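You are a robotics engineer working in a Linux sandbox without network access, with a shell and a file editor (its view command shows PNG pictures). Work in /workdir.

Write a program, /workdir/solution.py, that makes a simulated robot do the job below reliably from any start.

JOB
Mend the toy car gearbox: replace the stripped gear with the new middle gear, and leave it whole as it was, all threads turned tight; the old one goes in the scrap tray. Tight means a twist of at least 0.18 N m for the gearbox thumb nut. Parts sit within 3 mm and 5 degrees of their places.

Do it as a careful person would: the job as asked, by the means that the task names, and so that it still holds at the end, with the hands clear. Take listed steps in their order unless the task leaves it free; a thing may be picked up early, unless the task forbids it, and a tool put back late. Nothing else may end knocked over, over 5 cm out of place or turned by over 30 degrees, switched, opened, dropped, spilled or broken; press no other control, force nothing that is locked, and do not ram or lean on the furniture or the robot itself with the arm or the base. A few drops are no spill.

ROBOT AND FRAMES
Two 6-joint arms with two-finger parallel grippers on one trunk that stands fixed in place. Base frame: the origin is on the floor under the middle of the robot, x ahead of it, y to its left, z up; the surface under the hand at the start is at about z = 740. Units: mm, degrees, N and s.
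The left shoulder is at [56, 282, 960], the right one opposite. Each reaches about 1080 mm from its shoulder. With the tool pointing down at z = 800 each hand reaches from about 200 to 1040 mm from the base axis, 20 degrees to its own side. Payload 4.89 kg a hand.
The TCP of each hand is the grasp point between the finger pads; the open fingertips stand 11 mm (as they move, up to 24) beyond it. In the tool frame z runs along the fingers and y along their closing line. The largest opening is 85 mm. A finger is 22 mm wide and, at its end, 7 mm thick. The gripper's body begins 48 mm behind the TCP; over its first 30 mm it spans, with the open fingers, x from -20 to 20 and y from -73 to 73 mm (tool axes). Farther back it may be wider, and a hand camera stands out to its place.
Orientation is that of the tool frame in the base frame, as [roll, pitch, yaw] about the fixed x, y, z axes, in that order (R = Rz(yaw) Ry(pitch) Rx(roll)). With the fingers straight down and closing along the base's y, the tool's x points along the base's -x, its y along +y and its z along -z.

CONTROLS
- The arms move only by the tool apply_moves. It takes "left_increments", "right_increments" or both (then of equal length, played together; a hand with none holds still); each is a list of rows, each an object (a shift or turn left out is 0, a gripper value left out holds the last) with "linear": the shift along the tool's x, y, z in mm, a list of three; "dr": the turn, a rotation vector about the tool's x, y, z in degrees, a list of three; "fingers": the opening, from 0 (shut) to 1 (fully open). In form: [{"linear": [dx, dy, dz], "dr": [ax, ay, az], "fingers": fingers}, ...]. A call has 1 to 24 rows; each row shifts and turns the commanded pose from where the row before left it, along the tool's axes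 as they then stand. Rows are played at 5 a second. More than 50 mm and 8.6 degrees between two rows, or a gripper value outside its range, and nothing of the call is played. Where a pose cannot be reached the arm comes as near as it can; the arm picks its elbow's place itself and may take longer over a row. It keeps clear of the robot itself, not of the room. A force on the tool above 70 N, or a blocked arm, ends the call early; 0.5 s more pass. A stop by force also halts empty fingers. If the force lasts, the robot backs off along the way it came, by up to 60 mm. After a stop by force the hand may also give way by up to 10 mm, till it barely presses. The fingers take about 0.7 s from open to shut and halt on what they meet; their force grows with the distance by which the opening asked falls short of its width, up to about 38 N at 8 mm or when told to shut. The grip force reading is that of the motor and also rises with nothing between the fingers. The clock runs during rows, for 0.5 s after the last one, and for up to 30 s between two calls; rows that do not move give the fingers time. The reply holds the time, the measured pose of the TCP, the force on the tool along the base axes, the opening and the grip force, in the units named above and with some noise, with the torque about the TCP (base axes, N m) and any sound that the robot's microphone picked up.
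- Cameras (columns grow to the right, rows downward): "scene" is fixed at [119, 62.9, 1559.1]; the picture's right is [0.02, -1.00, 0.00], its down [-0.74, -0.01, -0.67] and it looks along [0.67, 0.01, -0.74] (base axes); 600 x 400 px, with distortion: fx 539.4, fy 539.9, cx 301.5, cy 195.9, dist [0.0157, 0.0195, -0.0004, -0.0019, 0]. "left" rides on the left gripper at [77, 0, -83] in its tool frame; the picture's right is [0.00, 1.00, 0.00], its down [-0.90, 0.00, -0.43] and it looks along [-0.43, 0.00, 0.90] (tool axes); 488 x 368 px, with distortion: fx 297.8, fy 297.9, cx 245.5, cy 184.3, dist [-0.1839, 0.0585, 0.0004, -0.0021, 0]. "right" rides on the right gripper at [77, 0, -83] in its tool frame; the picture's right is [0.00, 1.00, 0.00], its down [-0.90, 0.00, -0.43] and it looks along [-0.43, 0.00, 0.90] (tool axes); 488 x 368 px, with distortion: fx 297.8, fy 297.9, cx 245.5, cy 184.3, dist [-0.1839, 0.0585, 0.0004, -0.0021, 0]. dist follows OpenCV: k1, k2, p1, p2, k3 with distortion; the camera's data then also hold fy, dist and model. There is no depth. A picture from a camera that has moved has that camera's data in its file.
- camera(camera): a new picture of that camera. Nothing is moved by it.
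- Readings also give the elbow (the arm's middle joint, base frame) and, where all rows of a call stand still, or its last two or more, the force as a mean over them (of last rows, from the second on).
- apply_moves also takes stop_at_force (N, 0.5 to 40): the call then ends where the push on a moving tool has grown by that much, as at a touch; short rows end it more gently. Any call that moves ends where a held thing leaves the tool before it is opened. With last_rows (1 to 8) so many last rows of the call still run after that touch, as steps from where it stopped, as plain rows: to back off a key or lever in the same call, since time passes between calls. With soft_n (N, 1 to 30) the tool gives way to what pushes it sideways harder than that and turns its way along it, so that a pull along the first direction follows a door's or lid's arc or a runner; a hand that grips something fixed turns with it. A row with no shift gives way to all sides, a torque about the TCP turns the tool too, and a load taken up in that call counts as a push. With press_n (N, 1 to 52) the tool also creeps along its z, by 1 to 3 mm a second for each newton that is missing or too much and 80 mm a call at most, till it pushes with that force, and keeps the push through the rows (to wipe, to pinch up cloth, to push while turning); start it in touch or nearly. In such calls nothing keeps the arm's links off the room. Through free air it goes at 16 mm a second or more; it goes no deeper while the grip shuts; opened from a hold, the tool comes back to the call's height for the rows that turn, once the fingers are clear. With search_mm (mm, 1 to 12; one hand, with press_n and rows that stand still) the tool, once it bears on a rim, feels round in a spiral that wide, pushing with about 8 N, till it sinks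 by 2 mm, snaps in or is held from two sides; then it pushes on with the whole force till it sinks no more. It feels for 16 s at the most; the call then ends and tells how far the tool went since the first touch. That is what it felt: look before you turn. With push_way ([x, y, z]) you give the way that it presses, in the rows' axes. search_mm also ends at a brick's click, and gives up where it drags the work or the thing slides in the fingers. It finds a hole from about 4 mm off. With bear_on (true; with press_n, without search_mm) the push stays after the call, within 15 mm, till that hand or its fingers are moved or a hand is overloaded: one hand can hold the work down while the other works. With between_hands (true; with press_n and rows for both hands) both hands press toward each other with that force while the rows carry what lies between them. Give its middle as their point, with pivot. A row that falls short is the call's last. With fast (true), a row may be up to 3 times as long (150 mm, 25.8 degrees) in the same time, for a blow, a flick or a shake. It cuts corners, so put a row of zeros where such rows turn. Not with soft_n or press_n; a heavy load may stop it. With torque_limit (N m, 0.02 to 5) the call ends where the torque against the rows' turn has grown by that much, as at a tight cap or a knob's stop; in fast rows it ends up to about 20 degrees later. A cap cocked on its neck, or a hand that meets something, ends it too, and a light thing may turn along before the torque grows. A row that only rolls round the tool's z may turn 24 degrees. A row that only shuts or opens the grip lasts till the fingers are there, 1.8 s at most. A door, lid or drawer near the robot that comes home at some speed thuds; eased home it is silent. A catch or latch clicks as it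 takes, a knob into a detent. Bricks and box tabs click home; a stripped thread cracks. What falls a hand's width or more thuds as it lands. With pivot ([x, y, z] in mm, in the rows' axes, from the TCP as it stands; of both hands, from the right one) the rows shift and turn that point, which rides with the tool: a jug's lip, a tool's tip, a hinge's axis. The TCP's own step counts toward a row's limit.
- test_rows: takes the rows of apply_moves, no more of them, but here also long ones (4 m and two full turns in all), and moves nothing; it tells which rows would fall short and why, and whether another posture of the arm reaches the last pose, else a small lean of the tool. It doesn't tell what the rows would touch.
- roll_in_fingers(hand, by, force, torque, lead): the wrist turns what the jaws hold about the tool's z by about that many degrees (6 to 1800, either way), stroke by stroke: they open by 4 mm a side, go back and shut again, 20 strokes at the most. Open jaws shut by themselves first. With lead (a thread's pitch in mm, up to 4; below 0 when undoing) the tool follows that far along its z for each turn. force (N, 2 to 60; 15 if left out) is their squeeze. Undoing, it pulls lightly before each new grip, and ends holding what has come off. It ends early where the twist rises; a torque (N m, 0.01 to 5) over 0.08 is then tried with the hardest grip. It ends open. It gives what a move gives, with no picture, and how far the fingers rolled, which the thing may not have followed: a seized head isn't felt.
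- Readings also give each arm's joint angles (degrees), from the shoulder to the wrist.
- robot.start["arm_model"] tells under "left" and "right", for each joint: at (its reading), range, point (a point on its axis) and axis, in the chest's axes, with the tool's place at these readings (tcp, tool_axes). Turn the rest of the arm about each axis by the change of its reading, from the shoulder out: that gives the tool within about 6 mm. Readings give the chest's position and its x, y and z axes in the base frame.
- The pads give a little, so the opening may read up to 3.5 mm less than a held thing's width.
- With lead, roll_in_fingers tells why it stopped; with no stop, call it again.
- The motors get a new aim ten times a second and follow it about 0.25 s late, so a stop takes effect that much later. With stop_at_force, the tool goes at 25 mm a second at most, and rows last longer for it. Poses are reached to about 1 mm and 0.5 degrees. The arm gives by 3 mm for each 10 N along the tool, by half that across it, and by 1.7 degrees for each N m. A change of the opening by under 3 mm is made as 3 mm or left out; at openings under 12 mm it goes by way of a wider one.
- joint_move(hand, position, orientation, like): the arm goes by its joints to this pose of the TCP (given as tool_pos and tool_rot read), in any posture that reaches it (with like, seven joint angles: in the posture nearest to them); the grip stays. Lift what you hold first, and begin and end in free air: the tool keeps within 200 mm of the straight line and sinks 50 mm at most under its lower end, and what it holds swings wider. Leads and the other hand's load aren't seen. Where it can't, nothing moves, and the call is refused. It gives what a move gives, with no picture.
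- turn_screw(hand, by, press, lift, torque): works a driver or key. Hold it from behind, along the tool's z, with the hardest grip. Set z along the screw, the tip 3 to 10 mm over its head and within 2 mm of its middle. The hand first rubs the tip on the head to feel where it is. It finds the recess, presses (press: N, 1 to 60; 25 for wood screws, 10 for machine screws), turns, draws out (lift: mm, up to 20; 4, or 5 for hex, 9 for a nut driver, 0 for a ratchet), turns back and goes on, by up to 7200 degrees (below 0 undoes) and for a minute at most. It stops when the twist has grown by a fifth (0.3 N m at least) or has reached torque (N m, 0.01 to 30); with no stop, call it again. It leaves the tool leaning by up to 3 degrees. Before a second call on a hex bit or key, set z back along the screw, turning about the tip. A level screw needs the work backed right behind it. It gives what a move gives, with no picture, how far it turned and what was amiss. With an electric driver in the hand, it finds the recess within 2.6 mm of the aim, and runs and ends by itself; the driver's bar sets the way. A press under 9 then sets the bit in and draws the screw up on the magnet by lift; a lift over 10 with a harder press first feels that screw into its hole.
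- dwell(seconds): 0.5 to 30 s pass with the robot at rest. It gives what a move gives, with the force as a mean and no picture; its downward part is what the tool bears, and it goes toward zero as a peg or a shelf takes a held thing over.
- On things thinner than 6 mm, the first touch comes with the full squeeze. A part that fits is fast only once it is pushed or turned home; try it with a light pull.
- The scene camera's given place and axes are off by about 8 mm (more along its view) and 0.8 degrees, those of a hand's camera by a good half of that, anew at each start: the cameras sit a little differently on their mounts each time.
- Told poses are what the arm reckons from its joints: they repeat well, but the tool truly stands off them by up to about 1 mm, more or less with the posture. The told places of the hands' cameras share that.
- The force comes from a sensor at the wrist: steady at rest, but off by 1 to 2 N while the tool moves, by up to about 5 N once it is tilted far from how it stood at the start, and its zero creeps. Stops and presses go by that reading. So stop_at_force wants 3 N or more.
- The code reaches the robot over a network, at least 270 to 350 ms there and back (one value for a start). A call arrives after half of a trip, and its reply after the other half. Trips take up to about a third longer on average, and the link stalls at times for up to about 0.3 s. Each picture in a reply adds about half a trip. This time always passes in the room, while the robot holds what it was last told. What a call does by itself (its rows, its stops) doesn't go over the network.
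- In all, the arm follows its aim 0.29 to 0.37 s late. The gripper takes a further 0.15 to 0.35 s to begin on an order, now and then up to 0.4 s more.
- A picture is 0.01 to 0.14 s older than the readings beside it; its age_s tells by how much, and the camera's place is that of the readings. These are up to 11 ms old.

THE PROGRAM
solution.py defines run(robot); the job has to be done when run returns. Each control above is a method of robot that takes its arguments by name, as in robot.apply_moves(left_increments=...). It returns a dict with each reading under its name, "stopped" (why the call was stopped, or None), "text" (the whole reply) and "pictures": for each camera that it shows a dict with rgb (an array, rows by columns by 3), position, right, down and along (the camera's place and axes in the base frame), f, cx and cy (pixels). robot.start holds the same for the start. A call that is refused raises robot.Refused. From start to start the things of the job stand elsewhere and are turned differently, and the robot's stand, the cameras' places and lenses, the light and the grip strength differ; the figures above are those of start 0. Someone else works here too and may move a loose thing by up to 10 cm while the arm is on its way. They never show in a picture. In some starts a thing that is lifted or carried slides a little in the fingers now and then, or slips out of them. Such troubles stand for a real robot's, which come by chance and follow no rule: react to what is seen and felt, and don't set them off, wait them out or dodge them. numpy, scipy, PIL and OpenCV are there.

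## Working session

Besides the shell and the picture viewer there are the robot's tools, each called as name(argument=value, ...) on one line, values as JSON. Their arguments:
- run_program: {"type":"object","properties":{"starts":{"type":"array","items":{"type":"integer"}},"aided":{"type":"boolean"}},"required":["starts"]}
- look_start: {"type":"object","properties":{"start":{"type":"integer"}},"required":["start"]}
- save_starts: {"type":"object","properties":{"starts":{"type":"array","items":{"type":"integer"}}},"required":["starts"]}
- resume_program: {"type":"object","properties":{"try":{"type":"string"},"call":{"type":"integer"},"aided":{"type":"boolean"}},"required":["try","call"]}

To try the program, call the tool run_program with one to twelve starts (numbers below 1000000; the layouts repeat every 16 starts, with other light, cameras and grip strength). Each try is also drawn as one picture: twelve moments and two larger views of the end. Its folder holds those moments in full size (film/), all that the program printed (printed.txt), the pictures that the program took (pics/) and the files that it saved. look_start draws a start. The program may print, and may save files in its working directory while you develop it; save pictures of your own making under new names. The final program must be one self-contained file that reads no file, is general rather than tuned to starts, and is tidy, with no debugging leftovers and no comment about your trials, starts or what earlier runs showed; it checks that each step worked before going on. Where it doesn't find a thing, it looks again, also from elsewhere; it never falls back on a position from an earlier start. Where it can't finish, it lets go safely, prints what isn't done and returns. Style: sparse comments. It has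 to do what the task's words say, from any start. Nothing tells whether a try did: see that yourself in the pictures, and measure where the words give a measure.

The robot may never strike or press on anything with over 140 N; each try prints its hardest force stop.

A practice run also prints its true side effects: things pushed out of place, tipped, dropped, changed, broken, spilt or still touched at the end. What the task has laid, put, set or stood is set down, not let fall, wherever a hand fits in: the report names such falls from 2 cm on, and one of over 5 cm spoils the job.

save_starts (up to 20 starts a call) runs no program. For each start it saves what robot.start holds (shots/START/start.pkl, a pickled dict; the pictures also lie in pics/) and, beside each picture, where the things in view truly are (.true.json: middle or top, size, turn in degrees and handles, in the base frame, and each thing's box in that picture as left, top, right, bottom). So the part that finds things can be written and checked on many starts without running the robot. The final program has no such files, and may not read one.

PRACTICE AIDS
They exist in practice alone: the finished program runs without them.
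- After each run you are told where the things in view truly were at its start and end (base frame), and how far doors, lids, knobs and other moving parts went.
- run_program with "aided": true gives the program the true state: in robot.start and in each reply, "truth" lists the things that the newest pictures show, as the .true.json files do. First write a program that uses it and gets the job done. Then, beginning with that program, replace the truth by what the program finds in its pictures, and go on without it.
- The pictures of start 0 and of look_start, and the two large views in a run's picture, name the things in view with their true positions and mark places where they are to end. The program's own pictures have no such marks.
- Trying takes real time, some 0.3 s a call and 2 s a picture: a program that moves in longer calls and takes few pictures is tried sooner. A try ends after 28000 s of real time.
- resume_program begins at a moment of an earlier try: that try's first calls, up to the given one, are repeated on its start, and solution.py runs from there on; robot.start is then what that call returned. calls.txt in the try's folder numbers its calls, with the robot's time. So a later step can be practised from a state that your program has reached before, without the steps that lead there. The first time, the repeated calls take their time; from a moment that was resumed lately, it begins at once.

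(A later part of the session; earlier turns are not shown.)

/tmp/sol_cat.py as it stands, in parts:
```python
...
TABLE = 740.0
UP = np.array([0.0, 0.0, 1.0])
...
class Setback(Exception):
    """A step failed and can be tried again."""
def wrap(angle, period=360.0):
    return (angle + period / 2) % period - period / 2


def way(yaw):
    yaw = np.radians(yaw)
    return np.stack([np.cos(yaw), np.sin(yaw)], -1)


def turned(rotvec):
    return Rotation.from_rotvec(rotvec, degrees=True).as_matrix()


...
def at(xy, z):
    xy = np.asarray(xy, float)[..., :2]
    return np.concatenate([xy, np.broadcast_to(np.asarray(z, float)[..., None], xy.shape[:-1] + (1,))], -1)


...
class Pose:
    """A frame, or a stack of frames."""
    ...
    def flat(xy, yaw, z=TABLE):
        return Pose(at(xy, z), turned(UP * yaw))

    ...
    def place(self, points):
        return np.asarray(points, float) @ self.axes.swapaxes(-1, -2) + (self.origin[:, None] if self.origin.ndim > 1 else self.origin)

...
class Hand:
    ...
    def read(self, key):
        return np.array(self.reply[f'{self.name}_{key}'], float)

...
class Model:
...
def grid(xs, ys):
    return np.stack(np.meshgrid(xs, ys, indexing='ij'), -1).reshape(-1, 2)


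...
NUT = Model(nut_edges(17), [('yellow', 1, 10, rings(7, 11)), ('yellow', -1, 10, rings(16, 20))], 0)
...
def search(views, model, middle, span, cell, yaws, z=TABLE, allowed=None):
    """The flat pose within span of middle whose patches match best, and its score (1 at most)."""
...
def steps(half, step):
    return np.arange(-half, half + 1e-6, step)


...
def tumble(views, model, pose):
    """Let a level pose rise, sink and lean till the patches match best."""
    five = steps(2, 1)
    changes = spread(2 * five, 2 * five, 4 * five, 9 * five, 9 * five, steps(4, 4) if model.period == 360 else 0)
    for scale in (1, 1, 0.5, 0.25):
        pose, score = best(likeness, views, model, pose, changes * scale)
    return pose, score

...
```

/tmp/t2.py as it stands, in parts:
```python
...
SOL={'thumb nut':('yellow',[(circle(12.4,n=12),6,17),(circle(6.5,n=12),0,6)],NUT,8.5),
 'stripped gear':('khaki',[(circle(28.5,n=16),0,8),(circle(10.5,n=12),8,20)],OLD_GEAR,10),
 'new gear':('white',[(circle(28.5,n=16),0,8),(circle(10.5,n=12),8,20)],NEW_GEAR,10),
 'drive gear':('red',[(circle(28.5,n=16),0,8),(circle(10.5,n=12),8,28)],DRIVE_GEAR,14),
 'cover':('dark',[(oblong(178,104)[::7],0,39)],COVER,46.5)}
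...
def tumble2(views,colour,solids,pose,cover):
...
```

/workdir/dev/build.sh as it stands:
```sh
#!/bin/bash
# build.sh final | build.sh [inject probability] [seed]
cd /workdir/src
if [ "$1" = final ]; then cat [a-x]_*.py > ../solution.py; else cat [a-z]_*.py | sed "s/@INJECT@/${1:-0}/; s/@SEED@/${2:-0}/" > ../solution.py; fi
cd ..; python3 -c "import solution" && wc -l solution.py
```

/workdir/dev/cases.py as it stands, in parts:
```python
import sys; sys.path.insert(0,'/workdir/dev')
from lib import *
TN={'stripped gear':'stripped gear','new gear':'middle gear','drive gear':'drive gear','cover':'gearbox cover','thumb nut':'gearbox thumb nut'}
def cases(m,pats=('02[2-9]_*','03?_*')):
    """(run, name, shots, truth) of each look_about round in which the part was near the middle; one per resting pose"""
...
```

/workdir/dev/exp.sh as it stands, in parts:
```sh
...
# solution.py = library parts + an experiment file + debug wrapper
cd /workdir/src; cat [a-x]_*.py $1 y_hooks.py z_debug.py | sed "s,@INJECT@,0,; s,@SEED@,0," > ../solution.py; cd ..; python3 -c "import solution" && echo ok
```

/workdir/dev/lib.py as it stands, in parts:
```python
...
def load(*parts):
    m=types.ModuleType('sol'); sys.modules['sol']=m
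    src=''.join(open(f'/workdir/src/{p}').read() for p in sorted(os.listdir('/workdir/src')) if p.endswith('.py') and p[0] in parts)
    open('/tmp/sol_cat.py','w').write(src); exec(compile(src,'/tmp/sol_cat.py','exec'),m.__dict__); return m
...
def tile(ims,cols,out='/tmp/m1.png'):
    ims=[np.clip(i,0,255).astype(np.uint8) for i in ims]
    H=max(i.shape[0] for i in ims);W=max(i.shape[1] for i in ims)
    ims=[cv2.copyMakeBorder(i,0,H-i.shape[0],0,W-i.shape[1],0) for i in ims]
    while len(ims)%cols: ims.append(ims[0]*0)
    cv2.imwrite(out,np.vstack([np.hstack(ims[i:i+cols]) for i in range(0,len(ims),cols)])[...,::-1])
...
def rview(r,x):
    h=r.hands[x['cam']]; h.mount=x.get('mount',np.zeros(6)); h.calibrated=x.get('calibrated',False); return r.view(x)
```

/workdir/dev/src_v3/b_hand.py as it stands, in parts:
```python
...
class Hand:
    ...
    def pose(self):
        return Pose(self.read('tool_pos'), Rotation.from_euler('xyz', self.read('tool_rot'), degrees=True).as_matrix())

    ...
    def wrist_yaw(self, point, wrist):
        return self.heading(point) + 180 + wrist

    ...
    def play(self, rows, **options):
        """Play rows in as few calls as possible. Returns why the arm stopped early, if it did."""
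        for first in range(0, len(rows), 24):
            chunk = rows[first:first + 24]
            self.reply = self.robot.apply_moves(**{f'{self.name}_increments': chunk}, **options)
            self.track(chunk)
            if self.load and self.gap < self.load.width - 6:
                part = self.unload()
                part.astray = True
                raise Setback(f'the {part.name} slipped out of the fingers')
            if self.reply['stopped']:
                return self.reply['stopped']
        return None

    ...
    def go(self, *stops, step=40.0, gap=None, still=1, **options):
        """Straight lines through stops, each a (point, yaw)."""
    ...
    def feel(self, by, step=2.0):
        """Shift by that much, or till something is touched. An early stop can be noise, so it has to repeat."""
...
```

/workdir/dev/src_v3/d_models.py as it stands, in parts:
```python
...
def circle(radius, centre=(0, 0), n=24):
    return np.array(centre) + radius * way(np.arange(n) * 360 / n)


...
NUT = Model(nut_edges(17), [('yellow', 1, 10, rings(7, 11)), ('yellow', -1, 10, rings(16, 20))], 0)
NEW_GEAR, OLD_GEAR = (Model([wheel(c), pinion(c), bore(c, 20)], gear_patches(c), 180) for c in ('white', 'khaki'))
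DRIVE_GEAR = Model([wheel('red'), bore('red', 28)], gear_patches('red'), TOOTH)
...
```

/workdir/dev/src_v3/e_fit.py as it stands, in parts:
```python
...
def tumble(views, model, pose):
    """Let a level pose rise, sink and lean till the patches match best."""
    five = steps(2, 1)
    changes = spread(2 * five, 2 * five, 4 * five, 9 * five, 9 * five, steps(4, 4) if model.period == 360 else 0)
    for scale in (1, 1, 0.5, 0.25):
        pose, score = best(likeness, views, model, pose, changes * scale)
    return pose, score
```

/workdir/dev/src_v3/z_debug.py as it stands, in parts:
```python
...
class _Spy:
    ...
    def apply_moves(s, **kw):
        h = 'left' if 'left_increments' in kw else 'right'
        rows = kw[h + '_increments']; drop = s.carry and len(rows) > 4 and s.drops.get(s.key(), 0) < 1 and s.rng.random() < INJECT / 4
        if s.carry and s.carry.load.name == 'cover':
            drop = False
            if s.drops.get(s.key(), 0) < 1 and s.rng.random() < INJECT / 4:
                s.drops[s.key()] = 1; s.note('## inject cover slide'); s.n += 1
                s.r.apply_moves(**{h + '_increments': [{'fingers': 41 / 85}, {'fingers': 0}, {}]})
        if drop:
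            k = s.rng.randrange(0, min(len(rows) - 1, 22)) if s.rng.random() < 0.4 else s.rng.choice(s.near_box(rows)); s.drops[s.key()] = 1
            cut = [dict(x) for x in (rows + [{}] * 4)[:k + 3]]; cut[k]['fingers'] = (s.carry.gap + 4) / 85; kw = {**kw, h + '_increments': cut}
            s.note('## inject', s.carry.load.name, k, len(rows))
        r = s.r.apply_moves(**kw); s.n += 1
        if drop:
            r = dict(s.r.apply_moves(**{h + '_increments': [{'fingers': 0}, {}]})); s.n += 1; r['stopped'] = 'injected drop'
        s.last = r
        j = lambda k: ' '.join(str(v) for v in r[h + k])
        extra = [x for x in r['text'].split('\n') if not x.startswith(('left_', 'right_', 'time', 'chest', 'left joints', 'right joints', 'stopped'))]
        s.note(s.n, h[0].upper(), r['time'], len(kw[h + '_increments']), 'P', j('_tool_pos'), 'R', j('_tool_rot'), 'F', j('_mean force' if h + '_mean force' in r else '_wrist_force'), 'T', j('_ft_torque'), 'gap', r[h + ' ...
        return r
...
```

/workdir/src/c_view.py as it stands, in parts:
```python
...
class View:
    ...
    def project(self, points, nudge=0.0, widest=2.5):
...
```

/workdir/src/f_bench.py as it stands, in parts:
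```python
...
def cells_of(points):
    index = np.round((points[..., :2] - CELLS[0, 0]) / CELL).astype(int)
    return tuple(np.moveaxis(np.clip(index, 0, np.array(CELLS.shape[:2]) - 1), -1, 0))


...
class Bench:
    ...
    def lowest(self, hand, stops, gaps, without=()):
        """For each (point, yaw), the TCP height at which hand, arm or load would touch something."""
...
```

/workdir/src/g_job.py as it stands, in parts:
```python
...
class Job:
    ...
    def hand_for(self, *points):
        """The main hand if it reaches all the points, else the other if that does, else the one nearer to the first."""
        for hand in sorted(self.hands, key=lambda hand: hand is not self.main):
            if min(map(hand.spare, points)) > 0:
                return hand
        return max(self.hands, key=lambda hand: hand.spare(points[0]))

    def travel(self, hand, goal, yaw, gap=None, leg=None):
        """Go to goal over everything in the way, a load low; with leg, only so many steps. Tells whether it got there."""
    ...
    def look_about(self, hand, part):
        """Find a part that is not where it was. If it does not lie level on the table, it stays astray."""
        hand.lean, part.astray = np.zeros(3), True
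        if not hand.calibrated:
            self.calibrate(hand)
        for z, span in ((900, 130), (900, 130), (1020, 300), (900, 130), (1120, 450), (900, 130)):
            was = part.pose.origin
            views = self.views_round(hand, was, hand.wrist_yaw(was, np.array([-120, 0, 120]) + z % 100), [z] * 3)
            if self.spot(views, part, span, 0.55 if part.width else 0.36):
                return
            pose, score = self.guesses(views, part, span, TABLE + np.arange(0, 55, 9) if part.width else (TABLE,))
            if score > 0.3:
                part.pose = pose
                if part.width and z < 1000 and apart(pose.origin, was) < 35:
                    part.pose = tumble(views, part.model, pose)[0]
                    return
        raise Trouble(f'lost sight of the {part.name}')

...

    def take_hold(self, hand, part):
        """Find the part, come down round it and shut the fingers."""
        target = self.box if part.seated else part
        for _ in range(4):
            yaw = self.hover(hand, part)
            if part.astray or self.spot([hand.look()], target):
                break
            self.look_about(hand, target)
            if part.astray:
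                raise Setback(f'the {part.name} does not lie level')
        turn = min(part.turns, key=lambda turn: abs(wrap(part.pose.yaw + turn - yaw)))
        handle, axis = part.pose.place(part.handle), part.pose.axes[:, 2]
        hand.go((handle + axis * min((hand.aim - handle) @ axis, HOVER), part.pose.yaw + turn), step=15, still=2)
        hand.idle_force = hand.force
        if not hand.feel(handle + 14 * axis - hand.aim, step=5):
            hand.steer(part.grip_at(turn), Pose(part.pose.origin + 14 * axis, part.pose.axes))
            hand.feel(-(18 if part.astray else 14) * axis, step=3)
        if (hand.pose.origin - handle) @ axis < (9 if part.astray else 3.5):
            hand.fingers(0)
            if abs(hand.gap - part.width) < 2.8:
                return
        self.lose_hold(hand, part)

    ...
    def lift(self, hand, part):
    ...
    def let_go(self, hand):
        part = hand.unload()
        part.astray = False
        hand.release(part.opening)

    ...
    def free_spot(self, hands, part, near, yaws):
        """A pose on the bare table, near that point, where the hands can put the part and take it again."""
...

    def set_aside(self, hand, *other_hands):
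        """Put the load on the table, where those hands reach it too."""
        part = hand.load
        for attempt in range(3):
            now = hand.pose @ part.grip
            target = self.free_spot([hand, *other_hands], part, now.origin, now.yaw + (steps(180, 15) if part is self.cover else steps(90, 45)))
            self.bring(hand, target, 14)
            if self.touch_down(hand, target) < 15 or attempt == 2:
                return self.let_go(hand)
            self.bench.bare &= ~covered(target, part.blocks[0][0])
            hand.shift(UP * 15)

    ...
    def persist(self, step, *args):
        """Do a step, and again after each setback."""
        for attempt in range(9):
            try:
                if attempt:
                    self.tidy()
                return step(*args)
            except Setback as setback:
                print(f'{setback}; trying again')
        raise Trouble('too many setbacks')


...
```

```bash
cd /workdir && cat > /tmp/s3.py <<'E'
import sys; sys.path.insert(0,'/workdir/dev')
from cases import *
m=load(*'abcdefg'); ims=[]
C=[c for c in cases(m,('02[2-7]_*','032_*')) if c[2]=='thumb nut']
print([(d[-8:],t['tilt'],t['centre'][2]) for r,d,name,g,t in C])
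for r,d,name,g,t in C:
    if t['tilt']>25:
        for x in g:
            v=rview(r,x); c=v.project(np.array([t['centre']]))[0].astype(int); h=24
            o=cv2.copyMakeBorder(np.clip(v.rgb,0,255),200,200,200,200,0)[c[1]+200-h:c[1]+200+h,c[0]+200-h:c[0]+200+h]
            ims.append(cv2.resize(o,(130,130),interpolation=cv2.INTER_CUBIC))
        cv2.putText(ims[-3],'t%d'%t['tilt'],(2,14),0,0.5,(0,255,0),1)
tile(ims,9)
pickle.dump([(d,[x for x in g],t) for r,d,name,g,t in C],open('/tmp/nutcases.pkl','wb'))
E
python3 /tmp/s3.py
```

```text
[('4_start0', 0, 793.0), ('4_start0', 0, 799.0), ('4_start1', 90, 752.0), ('4_start2', 90, 752.0), ('4_start5', 0, 794.0), ('4_start5', 9, 795.0), ('4_start6', 34, 751.0), ('4_start6', 0, 748.0), ('4_start7', 90, 752.0), ('4_start7', 90, 752.0), ('_start10', 0, 748.0), ('_start10', 90, 752.0), ('_start10', 90, 752.0), ('_start10', 90, 752.0), ('_start13', 0, 799.0), ('_start13', 0, 793.0), ('_start13', 0, 748.0), ('_start15', 44, 751.0), ('start123', 90, 752.0), ('start124', 90, 752.0), ('start125', 0, 748.0), ('start125', 0, 793.0), ('start125', 0, 748.0), ('start127', 90, 752.0), ('start131', 90, 752.0), ('start131', 90, 752.0), ('start131', 90, 752.0), ('start131', 90, 752.0), ('start218', 0, 799.0)]
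```

View /tmp/m1.png

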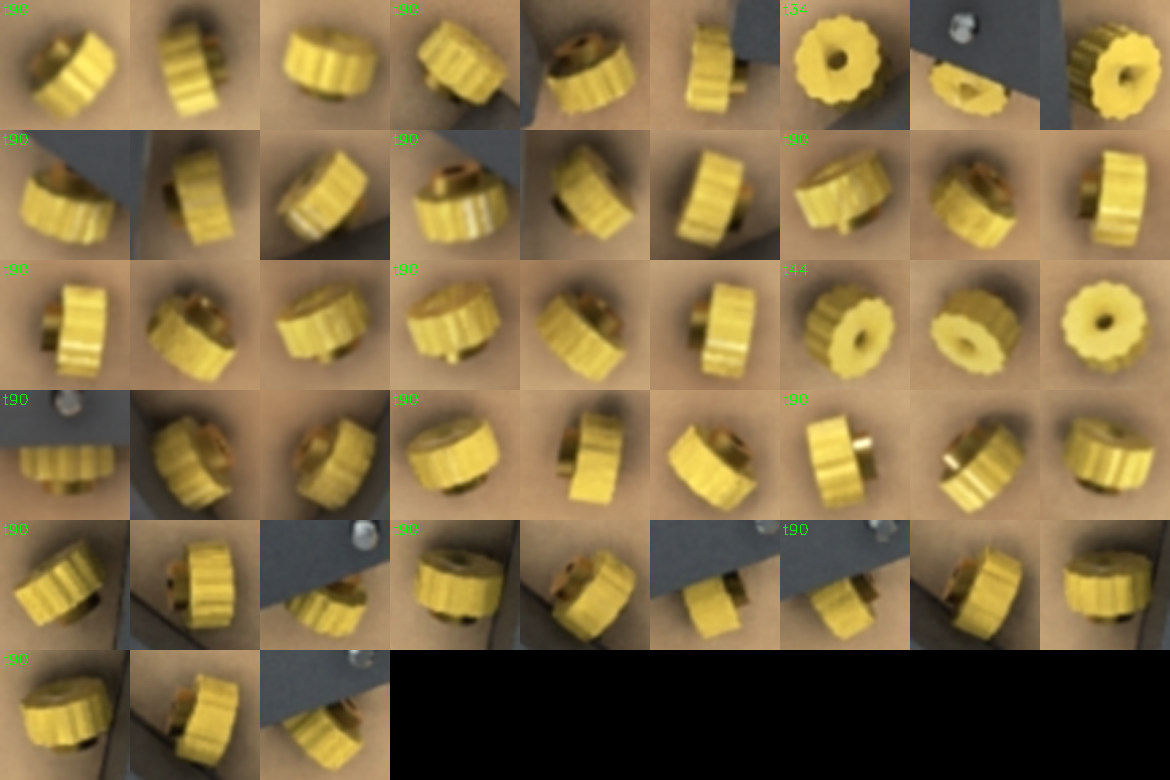

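```bash
cd /workdir && cat > /tmp/s4.py <<'E'
import sys,time; sys.argv=['','none']; sys.path.insert(0,'/workdir/dev')
exec(open('/tmp/t2.py').read().split('ims=[]\nfor r,d')[0])
C=[c for c in cases(m,('02[2-7]_*','032_*')) if c[2]=='thumb nut']
def L(boss,w):
    return Model([], [('yellow', 1, 12.4, grid([-3, 3], [-10, 0, 10])), ('yellow', 1, 21, grid([-3, 3], [-5, 5])),
                      ('yellow', -2, 14, grid([-11, 11], [-10, 10])), (boss, w, 14, grid([-9], [-3, 3])), (boss, -w, 14, grid([9], [-3, 3]))])
for r,d,name,g,t in C:
    V=[rview(r,x) for x in g]; c0=np.array(t['centre'])
    p0,s0=max((search(V,NUT,c0+[3,-4,0],30,2,[0],z) for z in TABLE+np.arange(0,55,9)),key=lambda h:h[1])
    po,so=tumble(V,NUT,p0); out=''
    p,s=tumble2(V,'yellow',SOL[name][1],p0,False); a=np.degrees(np.arctan2(p.axes[1,2],p.axes[0,2]))
    for M in (L('yellow',1),L('wood',-1)):
        q,sc=max((search(V,M,p0.origin,12,1,np.arange(0,360,6),z) for z in (TABLE,TABLE+45)),key=lambda h:h[1])
        f=search(V,M,q.origin,4,1,q.yaw+180+steps(12,6),q.origin[2])[1]
        out+=' | %.2f flip %.2f dyaw %4d err %s'%(sc,f,wrap(q.yaw-a),np.round(q.place([-3,0,12.4])-c0).astype(int))
    print('%s t%2d z%d flat %.2f tumble %.2f'%(d[-8:],t['tilt'],c0[2],s0,so),out)
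E
python3 /tmp/s4.py
```

```text
4_start0 t 0 z793 flat 0.65 tumble 0.81  | 0.66 flip 0.40 dyaw   -7 err [-5 -3  4] | 0.57 flip 0.42 dyaw  -13 err [-4 -3  4]
4_start0 t 0 z799 flat 0.80 tumble 0.94  | 0.61 flip 0.32 dyaw  -80 err [ 6 -3 -2] | 0.50 flip 0.45 dyaw  -32 err [ 1  1 -2]
4_start1 t90 z752 flat 0.71 tumble 0.85  | 0.90 flip 0.76 dyaw   -4 err [ 0 -2  0] | 0.90 flip 0.75 dyaw   -4 err [ 0 -2  0]
4_start2 t90 z752 flat 0.65 tumble 0.82  | 0.82 flip 0.64 dyaw   13 err [1 2 0] | 0.84 flip 0.55 dyaw   13 err [1 1 0]
4_start5 t 0 z794 flat 0.79 tumble 0.94  | 0.66 flip 0.44 dyaw  -28 err [-5 -2  3] | 0.58 flip 0.58 dyaw  -46 err [ 1 -2  3]
4_start5 t 9 z795 flat 0.76 tumble 0.94  | 0.66 flip 0.42 dyaw  137 err [-2 -5  2] | 0.58 flip 0.39 dyaw   -6 err [-4 -4  2]
4_start6 t34 z751 flat 0.67 tumble 0.83  | 0.63 flip 0.35 dyaw -141 err [ 2 -5  1] | 0.68 flip 0.42 dyaw  -39 err [ 2 -6  1]
4_start6 t 0 z748 flat 0.79 tumble 0.94  | 0.67 flip 0.44 dyaw  -93 err [ 5 -1  4] | 0.67 flip 0.44 dyaw  -93 err [ 5 -1  4]
4_start7 t90 z752 flat 0.62 tumble 0.78  | 0.85 flip 0.70 dyaw   -9 err [0 1 0] | 0.86 flip 0.57 dyaw   -9 err [0 1 0]
4_start7 t90 z752 flat 0.62 tumble 0.79  | 0.82 flip 0.66 dyaw    2 err [0 0 0] | 0.72 flip 0.53 dyaw -111 err [1 1 0]
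_start10 t 0 z748 flat 0.80 tumble 0.94  | 0.66 flip 0.44 dyaw -141 err [ 2 -5  4] | 0.66 flip 0.44 dyaw -141 err [ 2 -5  4]
_start10 t90 z752 flat 0.68 tumble 0.84  | 0.85 flip 0.71 dyaw   13 err [2 0 0] | 0.87 flip 0.72 dyaw   13 err [ 1 -1  0]
_start10 t90 z752 flat 0.66 tumble 0.83  | 0.88 flip 0.71 dyaw   -4 err [ 2 -1  0] | 0.89 flip 0.70 dyaw   -4 err [ 2 -1  0]
_start10 t90 z752 flat 0.66 tumble 0.84  | 0.88 flip 0.72 dyaw    9 err [2 0 0] | 0.88 flip 0.71 dyaw    9 err [2 0 0]
_start13 t 0 z799 flat 0.78 tumble 0.93  | 0.62 flip 0.26 dyaw -124 err [ 5  4 -2] | 0.54 flip 0.39 dyaw  109 err [ 0 -5 -2]
_start13 t 0 z793 flat 0.76 tumble 0.93  | 0.63 flip 0.17 dyaw  -11 err [8 3 4] | 0.59 flip 0.41 dyaw  150 err [2 4 4]
_start13 t 0 z748 flat 0.79 tumble 0.94  | 0.66 flip 0.46 dyaw  130 err [ 4 -2  4] | 0.66 flip 0.46 dyaw  130 err [ 4 -2  4]
_start15 t44 z751 flat 0.80 tumble 0.93  | 0.69 flip 0.52 dyaw -117 err [ 1 -4  1] | 0.69 flip 0.52 dyaw -117 err [ 1 -4  1]
start123 t90 z752 flat 0.61 tumble 0.75  | 0.71 flip 0.58 dyaw   16 err [ 2 -1  0] | 0.72 flip 0.45 dyaw -175 err [4 2 0]
start124 t90 z752 flat 0.69 tumble 0.83  | 0.87 flip 0.73 dyaw   -8 err [0 1 0] | 0.86 flip 0.73 dyaw   -8 err [-1  1  0]
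start125 t 0 z748 flat 0.80 tumble 0.94  | 0.66 flip 0.46 dyaw -153 err [ 5 -1  4] | 0.66 flip 0.45 dyaw   44 err [ 2 -4  4]
start125 t 0 z793 flat 0.78 tumble 0.94  | 0.65 flip 0.46 dyaw   -3 err [-4 -2  4] | 0.57 flip 0.57 dyaw  -21 err [ 2 -2  4]
start125 t 0 z748 flat 0.80 tumble 0.94  | 0.67 flip 0.45 dyaw -126 err [ 5 -2  4] | 0.67 flip 0.45 dyaw -126 err [ 5 -2  4]
start127 t90 z752 flat 0.64 tumble 0.79  | 0.85 flip 0.73 dyaw   -7 err [-1  1  0] | 0.86 flip 0.73 dyaw   -1 err [0 1 0]
start131 t90 z752 flat 0.63 tumble 0.79  | 0.74 flip 0.55 dyaw -165 err [-2  2  0] | 0.79 flip 0.57 dyaw  -15 err [-1  2  0]
start131 t90 z752 flat 0.64 tumble 0.77  | 0.79 flip 0.66 dyaw   16 err [1 2 0] | 0.71 flip 0.51 dyaw  124 err [-1  2  0]
start131 t90 z752 flat 0.63 tumble 0.80  | 0.80 flip 0.71 dyaw    0 err [0 3 0] | 0.74 flip 0.47 dyaw  114 err [-1  2  0]
start131 t90 z752 flat 0.65 tumble 0.84  | 0.81 flip 0.72 dyaw   -3 err [0 2 0] | 0.75 flip 0.70 dyaw   -3 err [0 2 0]
start218 t 0 z799 flat 0.80 tumble 0.94  | 0.65 flip 0.34 dyaw  -57 err [ 5  3 -2] | 0.52 flip 0.33 dyaw   74 err [ 5  6 -2]
```

```bash
cd /workdir && git status 2>/dev/null | head -1; grep -n "def recover" -A16 src/g_job.py | head -24; cat > /tmp/s4.py <<'E'
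import sys,time; sys.argv=['','none']; sys.path.insert(0,'/workdir/dev')
exec(open('/tmp/t2.py').read().split('ims=[]\nfor r,d')[0])
C=[c for c in cases(m,('02[2-7]_*','032_*')) if c[2]=='thumb nut']
def L(ox,oy,w,z=14):
    return Model([], [('yellow', 1, 12.4, grid([-4, 0, 4], [-11, -6, 6, 11])), ('yellow', 1, 21, grid([-4, 4], [-7, 0, 7])),
                      ('yellow', -2, z, grid(ox, oy)), ('yellow', w, 14, grid([-10, -8], [-3, 3])), ('yellow', -w, 14, grid([8, 10], [-3, 3]))])
Ms=[L([-11,-9,9,11],[-11,-9,9,11],1),L([-12,-9,9,12],[-12,-9,9,12],0.6),L([-10,-8,8,10],[-12,-10,10,12],0.6,16)]
for r,d,name,g,t in C:
    V=[rview(r,x) for x in g]; c0=np.array(t['centre'])
    p0,s0=max((search(V,NUT,c0+[3,-4,0],30,2,[0],z) for z in TABLE+np.arange(0,55,9)),key=lambda h:h[1]); out=''
    p,s=tumble2(V,'yellow',SOL[name][1],p0,False); a=np.degrees(np.arctan2(p.axes[1,2],p.axes[0,2]))
    for M in Ms:
        q,sc=max((search(V,M,p0.origin,12,1,np.arange(0,360,6),z) for z in (TABLE,TABLE+45)),key=lambda h:h[1])
        f=search(V,M,q.origin,4,1,q.yaw+180+steps(12,6),q.origin[2])[1]
        out+=' | %5.2f'%(sc-s0)+(' sign %.2f dyaw %4d'%(sc-f,wrap(q.yaw-a)) if t['tilt']>80 else '')
    print('%s t%2d'%(d[-8:],t['tilt']),out)
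E
python3 /tmp/s4.py | sort -k2,3
```

```text
531:    def recover(self, part):
532-        """Find a part that has got away, and lay it on the bare table unless it can stay where it is."""
533-        if self.cover.seated:
534-            self.inspect(self.main, self.box)
535-        self.look_about(self.hand_for(part.pose.origin), part)
536-        crowded = self.bench.room([part])[cells_of(part.pose.place(at(part.footprint, 0)))].min() < 10
537-        if part.model is NUT and self.cover.seated and apart(part.pose.origin, self.seat_of(part).origin) < 4:
538-            part.pose, part.seated, part.undone = self.seat_of(part), True, THREAD
539-        elif (part.astray or crowded) and not (part is self.old and self.scrapped()):
540-            hand = self.hand_for(part.pose.place(part.handle))
541-            self.take_hold(hand, part)
542-            self.lift(hand, part)
543-            self.set_aside(hand)
544-
545-    def tidy(self):
546-        """After a setback: empty the hands, see to what has fallen and find the gearbox again."""
547-        self.free_hands()
4_start0 t 0  | -0.08 | -0.12 | -0.11
4_start0 t 0  | -0.26 | -0.25 | -0.28
4_start5 t 0  | -0.23 | -0.24 | -0.24
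4_start6 t 0  | -0.21 | -0.25 | -0.24
_start10 t 0  | -0.22 | -0.24 | -0.25
_start13 t 0  | -0.20 | -0.24 | -0.23
_start13 t 0  | -0.21 | -0.24 | -0.24
_start13 t 0  | -0.23 | -0.24 | -0.25
start125 t 0  | -0.20 | -0.23 | -0.23
start125 t 0  | -0.21 | -0.23 | -0.24
start125 t 0  | -0.22 | -0.23 | -0.25
start218 t 0  | -0.21 | -0.25 | -0.25
4_start5 t 9  | -0.17 | -0.22 | -0.20
4_start6 t34  | -0.11 | -0.10 | -0.11
_start15 t44  | -0.21 | -0.21 | -0.22
4_start1 t90  |  0.09 sign 0.14 dyaw  -16 |  0.10 sign 0.14 dyaw  -16 |  0.06 sign 0.12 dyaw  -10
4_start2 t90  |  0.07 sign 0.17 dyaw   13 |  0.11 sign 0.14 dyaw   13 |  0.08 sign 0.15 dyaw   13
4_start7 t90  |  0.11 sign 0.11 dyaw   -9 |  0.13 sign 0.10 dyaw   -9 |  0.12 sign 0.14 dyaw   -3
4_start7 t90  |  0.13 sign 0.15 dyaw   -3 |  0.15 sign 0.10 dyaw   -3 |  0.10 sign 0.16 dyaw    2
_start10 t90  |  0.05 sign 0.08 dyaw   25 |  0.08 sign 0.09 dyaw   13 |  0.03 sign 0.07 dyaw   19
_start10 t90  |  0.09 sign 0.13 dyaw   21 |  0.11 sign 0.12 dyaw   21 |  0.06 sign 0.12 dyaw   15
_start10 t90  |  0.09 sign 0.15 dyaw    7 |  0.11 sign 0.12 dyaw    7 |  0.07 sign 0.13 dyaw    1
start123 t90  | -0.03 sign 0.10 dyaw   16 |  0.01 sign 0.07 dyaw   16 | -0.04 sign 0.03 dyaw   16
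start124 t90  |  0.10 sign 0.19 dyaw   -2 |  0.12 sign 0.16 dyaw   -2 |  0.08 sign 0.14 dyaw   -8
start127 t90  |  0.12 sign 0.15 dyaw   -7 |  0.13 sign 0.15 dyaw   -7 |  0.10 sign 0.14 dyaw  -13
start131 t90  |  0.03 sign 0.09 dyaw    8 |  0.06 sign 0.08 dyaw   -3 |  0.01 sign 0.08 dyaw   14
start131 t90  |  0.04 sign 0.14 dyaw   22 |  0.03 sign 0.10 dyaw   22 | -0.01 sign 0.10 dyaw   22
start131 t90  |  0.06 sign 0.12 dyaw    0 |  0.07 sign 0.09 dyaw    0 |  0.01 sign 0.07 dyaw    0
start131 t90  | -0.01 sign 0.03 dyaw  -15 |  0.04 sign 0.04 dyaw  -15 |  0.02 sign 0.07 dyaw  -21
```

```bash
cd /workdir && python3 - <<'E'
def sub(f,a,b):
    s=open('src/'+f).read(); assert s.count(a)==1,(f,a,s.count(a)); open('src/'+f,'w').write(s.replace(a,b))
sub('d_models.py',"NEW_GEAR, OLD_GEAR = ","""NUT_MIDDLE = 11.5 * UP
LYING_NUT = Model([], [('yellow', weight, z, grid(xs, ys)) for weight, z, xs, ys in (  # on its side, its foot toward -x
    (1, 12.4, [-4, 0, 4], [-11, -6, 6, 11]), (1, 21, [-4, 4], [-7, 0, 7]), (-2, 14, [-12, -9, 9, 12], [-12, -9, 9, 12]),
    (0.6, 14, [-10, -8], [-3, 3]), (-0.6, 14, [8, 10], [-3, 3]))])
NEW_GEAR, OLD_GEAR = """)
sub('e_fit.py','''    return pose, score
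''','''    return pose, score


def on_its_side(views, near):
    """The pose of a nut that lies on its side, on the table or on the cover, and its score."""
    lying, score = max((search(views, LYING_NUT, near, 12, 1, np.arange(0, 360, 6), z) for z in (TABLE, TABLE + 45)),
                       key=lambda hit: hit[1])
    return lying @ Pose(12.4 * UP, turned([0, 90, 0])) @ Pose(-NUT_MIDDLE, np.eye(3)), score
''')
sub('b_hand.py',"self.gap < self.load.width - 6:","self.gap < 0.6 * self.load.width:")
sub('g_job.py',"""                    part.pose = tumble(views, part.model, pose)[0]
                    return
""","""                    lying, match = on_its_side(views, pose.origin) if part.model is NUT else (None, -1)
                    part.pose = lying if match > score - 0.04 else tumble(views, part.model, pose)[0]
                    return
""")
sub('g_job.py',"def take_hold(self, hand, part):","def take_hold(self, hand, part, slack=2.8):")
sub('g_job.py',"""            if abs(hand.gap - part.width) < 2.8:
                return
""","""            if abs(hand.gap - part.width) < slack:
                return
""")
sub('g_job.py','''    def set_aside(self, hand, *other_hands):
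        """Put the load on the table, where those hands reach it too."""
        part = hand.load
        for attempt in range(3):
            now = hand.pose @ part.grip
            target = self.free_spot([hand, *other_hands], part, now.origin, now.yaw + (steps(180, 15) if part is self.cover else steps(90, 45)))
''','''    def set_aside(self, hand, *other_hands, turn=0):
        """Put the load on the table, where those hands reach it too."""
        part = hand.load
        turns = turn + (steps(180, 15) if part is self.cover else steps(90, 45))
        for attempt in range(3):
            now = hand.pose @ part.grip
            target = self.free_spot([hand, *other_hands], part, now.origin, now.yaw + turns)
''')
sub('g_job.py','''    def recover(self, part):
''','''    def stand_up(self, nut):
        """Tip a nut from its side onto its foot. Where there is no room for that, only move and turn it."""
        middle, (x, y, _) = nut.pose.place(NUT_MIDDLE), nut.pose.axes[:, 2]
        hand, heading = self.hand_for(middle), np.degrees(np.arctan2(y, x))
        probes = at(circle(20), 0)
        room = self.bench.room([nut])[cells_of(middle + probes)]
        cramped = room.min() < 8
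        # The hand cannot lean by a right angle, so it already leans toward the nut's top as it takes it.
        approach = Pose(middle + 0.3 * cramped * probes[room.argmax()], turned(UP * heading) @ turned([0, 0 if cramped else 20, 0]))
        nut.pose, nut.liked = approach @ Pose(-NUT_MIDDLE, np.eye(3)), (heading, 360)
        self.take_hold(hand, nut, slack=10)
        across_rim = abs(wrap(hand.yaw - heading)) < 30 and hand.gap > nut.width - 2.8
        self.lift(hand, nut)
        point = at(middle, TABLE + 55)

        def lowest_leaning(yaw):
            hand.lean = 57 * np.cross(at(way(yaw), 0), UP)
            return self.bench.lowest(hand, [(point, yaw)], nut.opening)[0]

        yaw = min(hand.wrist_yaw(point, np.array([-90, 90, -65, 65, -115, 115])), key=lambda yaw: round(lowest_leaning(yaw) / 5))
        fits = lowest_leaning(yaw) < TABLE + 32
        lean, hand.lean = hand.lean, np.zeros(3)
        if cramped or not across_rim or not fits:
            return self.set_aside(hand, turn=90)
        self.travel(hand, point, yaw)
        hand.lean = lean
        hand.go((point, yaw))
        hand.feel(-UP * 38)
        self.let_go(hand)
        nut.pose = Pose.flat(middle, 0)

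    def recover(self, part):
''')
sub('g_job.py','''        elif (part.astray or crowded) and''','''        elif part.pose.tilt > 80:
            self.stand_up(part)
            part.astray = True
            raise Setback('the thumb nut lay on its side')
        elif (part.astray or crowded) and''')
sub('g_job.py',"for attempt in range(9):","for attempt in range(12):")
sub('z_debug.py',"drop = s.carry and len(rows) > 4 and","drop = s.carry and '@PART@' in s.carry.load.name and not s.tag.startswith('stand_up') and len(rows) > 4 and")
sub('z_debug.py',"if s.carry and s.carry.load.name == 'cover':","if s.carry and s.carry.load.name == 'cover' and '@PART@' in 'cover':")
s=open('dev/build.sh').read().replace('s/@SEED@/${2:-0}/','s/@SEED@/${2:-0}/; s/@PART@/${3:-}/'); open('dev/build.sh','w').write(s)
s=open('dev/exp.sh').read().replace('s,@SEED@,0,','s,@SEED@,0,; s,@PART@,,'); open('dev/exp.sh','w').write(s)
E
grep -n "def tumble" -A9 src/e_fit.py | tail -4; grep -n "lowest" src/f_bench.py; dev/build.sh 4 3 nut
```

```text
158-    return pose, score
159-
160-
161-def on_its_side(views, near):
88:    def lowest(self, hand, stops, gaps, without=()):
1523 solution.py
```

```bash
cd /workdir && sed -i '/^        nut.pose = Pose.flat(middle, 0)$/d; s/fits = lowest_leaning(yaw) < TABLE + 32/fits = lowest_leaning(yaw) < TABLE + 30/' src/g_job.py && dev/build.sh 4 3 nut
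```

```text
1522 solution.py
```

run_program(starts=[123,131,124,127,218,209], aided=true)

```text
start 123: the program ran to its end; ended at 1440 s after 624 calls; force stops 0; side effects: none; picture: runs/035_start123/film.png
truly, at the start (base frame, mm): gearbox base middle [650.0, -221.0, 766.0], turned -140.0 degrees; middle gear middle [732.0, -73.0, 750.0], turned 56.0 degrees; drive gear middle [611.0, -253.0, 782.0], turned -140.0 degrees; gearbox cover middle [650.0, -221.0, 793.0], turned -140.0 degrees; gearbox thumb nut middle [624.0, -191.0, 793.0], turned -140.0 degrees; gearbox thumb nut middle [675.0, -252.0, 793.0], turned -140.0 degrees; scrap tray inside top [583.0, -39.0, 744.0], turned -65.0 degrees; scrap tray middle [583.0, -39.0, 751.0], turned -65.0 degrees; gearbox leaflet middle [858.0, -341.0, 873.0], turned -140.0 degrees
truly, at the end (base frame, mm): gearbox base middle [651.0, -222.0, 766.0], turned -139.0 degrees; middle gear middle [641.0, -230.0, 768.0], turned -24.0 degrees; drive gear middle [612.0, -256.0, 782.0], turned -139.0 degrees; gearbox cover middle [651.0, -223.0, 793.0], turned -139.0 degrees; gearbox thumb nut middle [554.0, -152.0, 748.0], turned 74.0 degrees; gearbox thumb nut middle [702.0, -291.0, 751.0], turned 33.0 degrees; stripped gear middle [583.0, -39.0, 754.0], turned -117.0 degrees; scrap tray inside top [583.0, -39.0, 744.0], turned -66.0 degrees
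the thumb nut slipped out of the fingers; trying again
the thumb nut slipped out of the fingers; trying again
the thumb nut lay on its side; trying again
the thumb nut slipped out of the fingers; trying again
the fingers did not get hold of the thumb nut; trying again
the thumb nut lay on its side; trying again
the thumb nut lay on its side; trying again
the fingers did not get hold of the thumb nut; trying again
the fingers did not get hold of the thumb nut; trying again
the fingers did not get hold of the thumb nut; trying again
the fingers did not get hold of the thumb nut; trying again
the fingers did not get hold of the thumb nut; trying again
the fingers did not get hold of the thumb nut; trying again
the fingers did not get hold of the thumb nut; trying again
the thumb nut does not lie level; trying again
Stopped: too many setbacks. Not done: screw the thumb nut tight; screw the thumb nut tight; slide the gearbox back to where it stood.

start 131: the program ran to its end; ended at 1475 s after 581 calls; force stops 0; side effects: none; picture: runs/035_start131/film.png
truly, at the start (base frame, mm): gearbox base middle [736.0, 18.0, 766.0], turned 44.0 degrees; middle gear middle [807.0, -141.0, 750.0], turned -28.0 degrees; drive gear middle [773.0, 54.0, 782.0], turned 44.0 degrees; gearbox cover middle [736.0, 18.0, 793.0], turned 44.0 degrees; gearbox thumb nut middle [765.0, -10.0, 793.0], turned 44.0 degrees; gearbox thumb nut middle [709.0, 48.0, 793.0], turned 44.0 degrees; scrap tray inside top [930.0, 120.0, 744.0], turned 90.0 degrees; circuit breaker middle [730.0, -375.0, 777.0], turned 90.0 degrees; earth leakage switch middle [610.0, -420.0, 777.0], turned 90.0 degrees; circuit breaker middle [737.0, -425.0, 777.0], turned 90.0 degrees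; blank module middle [612.0, -490.0, 773.0], turned 90.0 degrees; circuit breaker middle [732.0, -475.0, 777.0], turned 90.0 degrees; circuit breaker middle [735.0, -525.0, 777.0], turned 90.0 degrees; main switch middle [615.0, -560.0, 777.0], turned 90.0 degrees; gearbox leaflet middle [461.0, -48.0, 873.0], turned 97.0 degrees; circuit breaker middle [738.0, -575.0, 777.0], turned 90.0 degrees
truly, at the end (base frame, mm): gearbox base middle [709.0, 7.0, 766.0], turned 12.0 degrees; drive gear middle [758.0, 17.0, 782.0], turned 76.0 degrees; gearbox cover middle [708.0, 7.0, 793.0], turned 12.0 degrees; gearbox thumb nut middle [718.0, -32.0, 793.0], turned -34.0 degrees; gearbox thumb nut middle [701.0, 46.0, 793.0], turned 121.0 degrees; stripped gear middle [929.0, 119.0, 754.0], turned 26.0 degrees; scrap tray inside top [930.0, 120.0, 744.0], turned 90.0 degrees; fuse box leaflet middle [411.0, -795.0, 873.0], turned 90.0 degrees; blank module middle [612.0, -490.0, 773.0], turned 90.0 degrees; main switch middle [615.0, -560.0, 777.0], turned 90.0 degrees; earth leakage switch middle [610.0, -420.0, 777.0], turned 90.0 degrees
the thumb nut slipped out of the fingers; trying again
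the thumb nut slipped out of the fingers; trying again
the thumb nut lay on its side; trying again
the thumb nut lay on its side; trying again
the thumb nut lay on its side; trying again
the thumb nut slipped out of the fingers; trying again
the thumb nut slipped out of the fingers; trying again

start 124: the program ran to its end; ended at 1064 s after 430 calls; force stops 0; side effects: none; picture: runs/035_start124/film.png
truly, at the start (base frame, mm): gearbox base middle [650.0, -52.0, 766.0], turned -151.0 degrees; middle gear middle [877.0, 39.0, 750.0], turned -146.0 degrees; drive gear middle [605.0, -76.0, 782.0], turned -151.0 degrees; gearbox cover middle [650.0, -52.0, 793.0], turned -151.0 degrees; gearbox thumb nut middle [630.0, -17.0, 793.0], turned -151.0 degrees; gearbox thumb nut middle [669.0, -87.0, 793.0], turned -151.0 degrees; scrap tray inside top [460.0, -134.0, 744.0], turned -135.0 degrees; gearbox leaflet middle [912.0, -265.0, 873.0], turned -118.0 degrees; scrap tray middle [460.0, -134.0, 751.0], turned -135.0 degrees; circuit breaker middle [951.0, 75.0, 777.0], turned -135.0 degrees
truly, at the end (base frame, mm): gearbox base middle [650.0, -52.0, 766.0], turned -151.0 degrees; first gear middle [672.0, -39.0, 758.0], turned -151.0 degrees; middle gear middle [638.0, -58.0, 768.0], turned 106.0 degrees; drive gear middle [605.0, -77.0, 782.0], turned 170.0 degrees; gearbox cover middle [650.0, -52.0, 793.0], turned -151.0 degrees; gearbox thumb nut middle [629.0, -17.0, 793.0], turned -41.0 degrees; gearbox thumb nut middle [668.0, -87.0, 793.0], turned -22.0 degrees; stripped gear middle [460.0, -134.0, 754.0], turned -147.0 degrees; scrap tray inside top [460.0, -134.0, 744.0], turned -135.0 degrees
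the thumb nut slipped out of the fingers; trying again
the thumb nut slipped out of the fingers; trying again
the thumb nut slipped out of the fingers; trying again
the thumb nut slipped out of the fingers; trying again

start 127: the program ran to its end; ended at 1000 s after 397 calls; force stops 0; side effects: none; picture: runs/035_start127/film.png
truly, at the start (base frame, mm): gearbox base middle [567.0, -25.0, 766.0], turned -174.0 degrees; middle gear middle [517.0, -207.0, 750.0], turned -9.0 degrees; drive gear middle [517.0, -30.0, 782.0], turned -174.0 degrees; gearbox cover middle [567.0, -25.0, 793.0], turned -174.0 degrees; gearbox thumb nut middle [562.0, 15.0, 793.0], turned -174.0 degrees; gearbox thumb nut middle [571.0, -64.0, 793.0], turned -174.0 degrees; scrap tray inside top [354.0, -170.0, 744.0], turned -135.0 degrees; gearbox leaflet middle [794.0, -368.0, 873.0], turned -117.0 degrees; scrap tray middle [354.0, -170.0, 751.0], turned -135.0 degrees; circuit breaker middle [845.0, 39.0, 777.0], turned -135.0 degrees
truly, at the end (base frame, mm): gearbox base middle [569.0, -24.0, 766.0], turned -170.0 degrees; middle gear middle [517.0, -207.0, 750.0], turned -9.0 degrees; drive gear middle [519.0, -32.0, 782.0], turned -170.0 degrees; gearbox cover middle [569.0, -24.0, 793.0], turned -170.0 degrees; gearbox thumb nut middle [476.0, 66.0, 752.0], turned 179.0 degrees; gearbox thumb nut middle [595.0, -127.0, 748.0], turned 20.0 degrees; scrap tray inside top [354.0, -170.0, 744.0], turned -135.0 degrees
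the thumb nut slipped out of the fingers; trying again
the fingers did not get hold of the thumb nut; trying again
the thumb nut slipped out of the fingers; trying again
the thumb nut lay on its side; trying again
the thumb nut lay on its side; trying again
the thumb nut lay on its side; trying again
the thumb nut lay on its side; trying again
the thumb nut lay on its side; trying again
the thumb nut lay on its side; trying again
the thumb nut lay on its side; trying again
the thumb nut lay on its side; trying again
the thumb nut lay on its side; trying again
the thumb nut lay on its side; trying again
the thumb nut lay on its side; trying again
Stopped: too many setbacks. Not done: take off the thumb nut; take off the cover; take off the drive gear; put the stripped gear in the scrap tray; fit the new gear; fit the drive gear; fit the cover; screw the thumb nut tight; screw the thumb nut tight; slide the gearbox back to where it stood.

start 218: the program ran to its end; ended at 597 s after 251 calls; force stops 0; side effects: none; picture: runs/035_start218/film.png
truly, at the start (base frame, mm): gearbox base middle [731.0, -7.0, 766.0], turned 150.0 degrees; middle gear middle [811.0, 130.0, 750.0], turned 176.0 degrees; drive gear middle [686.0, 18.0, 782.0], turned 150.0 degrees; gearbox cover middle [731.0, -7.0, 793.0], turned 150.0 degrees; gearbox thumb nut middle [750.0, 28.0, 793.0], turned 150.0 degrees; gearbox thumb nut middle [710.0, -41.0, 793.0], turned 150.0 degrees; scrap tray inside top [495.0, -28.0, 744.0], turned -135.0 degrees; circuit breaker middle [986.0, 180.0, 777.0], turned -135.0 degrees; circuit breaker middle [1017.0, 221.0, 777.0], turned -135.0 degrees; scrap tray middle [495.0, -28.0, 751.0], turned -135.0 degrees; circuit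 breaker middle [1056.0, 252.0, 777.0], turned -135.0 degrees
truly, at the end (base frame, mm): gearbox base middle [731.0, -7.0, 766.0], turned 151.0 degrees; middle gear middle [811.0, 130.0, 750.0], turned 176.0 degrees; drive gear middle [686.0, 17.0, 782.0], turned 151.0 degrees; gearbox cover middle [731.0, -7.0, 793.0], turned 151.0 degrees; gearbox thumb nut middle [749.0, 28.0, 793.0], turned 151.0 degrees; gearbox thumb nut middle [698.0, -68.0, 748.0], turned -59.0 degrees; scrap tray inside top [495.0, -28.0, 744.0], turned -135.0 degrees
the thumb nut slipped out of the fingers; trying again
the fingers did not get hold of the thumb nut; trying again
the fingers did not get hold of the thumb nut; trying again
the fingers did not get hold of the thumb nut; trying again
the fingers did not get hold of the thumb nut; trying again
the fingers did not get hold of the thumb nut; trying again
the fingers did not get hold of the thumb nut; trying again
the fingers did not get hold of the thumb nut; trying again
the fingers did not get hold of the thumb nut; trying again
the fingers did not get hold of the thumb nut; trying again
the fingers did not get hold of the thumb nut; trying again
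the fingers did not get hold of the thumb nut; trying again
Stopped: too many setbacks. Not done: take off the thumb nut; take off the thumb nut; take off the cover; take off the drive gear; put the stripped gear in the scrap tray; fit the new gear; fit the drive gear; fit the cover; screw the thumb nut tight; screw the thumb nut tight; slide the gearbox back to where it stood.

start 209: the program ran to its end; ended at 1361 s after 591 calls; force stops 0; side effects: none; picture: runs/035_start209/film.png
truly, at the start (base frame, mm): gearbox base middle [631.0, -186.0, 766.0], turned -113.0 degrees; middle gear middle [707.0, 95.0, 750.0], turned 117.0 degrees; drive gear middle [612.0, -233.0, 782.0], turned -113.0 degrees; gearbox cover middle [631.0, -186.0, 793.0], turned -113.0 degrees; gearbox thumb nut middle [594.0, -171.0, 793.0], turned -113.0 degrees; gearbox thumb nut middle [668.0, -202.0, 793.0], turned -113.0 degrees; scrap tray inside top [389.0, -134.0, 744.0], turned -135.0 degrees; gearbox leaflet middle [861.0, -337.0, 873.0], turned -123.0 degrees; scrap tray middle [389.0, -134.0, 751.0], turned -135.0 degrees
truly, at the end (base frame, mm): 
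the thumb nut slipped out of the fingers; trying again
the thumb nut slipped out of the fingers; trying again
the drive gear slipped out of the fingers; trying again
the thumb nut slipped out of the fingers; trying again
the fingers did not get hold of the thumb nut; trying again
the thumb nut lay on its side; trying again
the thumb nut lay on its side; trying again
the thumb nut lay on its side; trying again
the thumb nut lay on its side; trying again
the thumb nut lay on its side; trying again
the thumb nut lay on its side; trying again
the thumb nut lay on its side; trying again
the thumb nut lay on its side; trying again
the thumb nut lay on its side; trying again
the thumb nut lay on its side; trying again
Stopped: too many setbacks. Not done: screw the thumb nut tight; screw the thumb nut tight; slide the gearbox back to where it stood.
```

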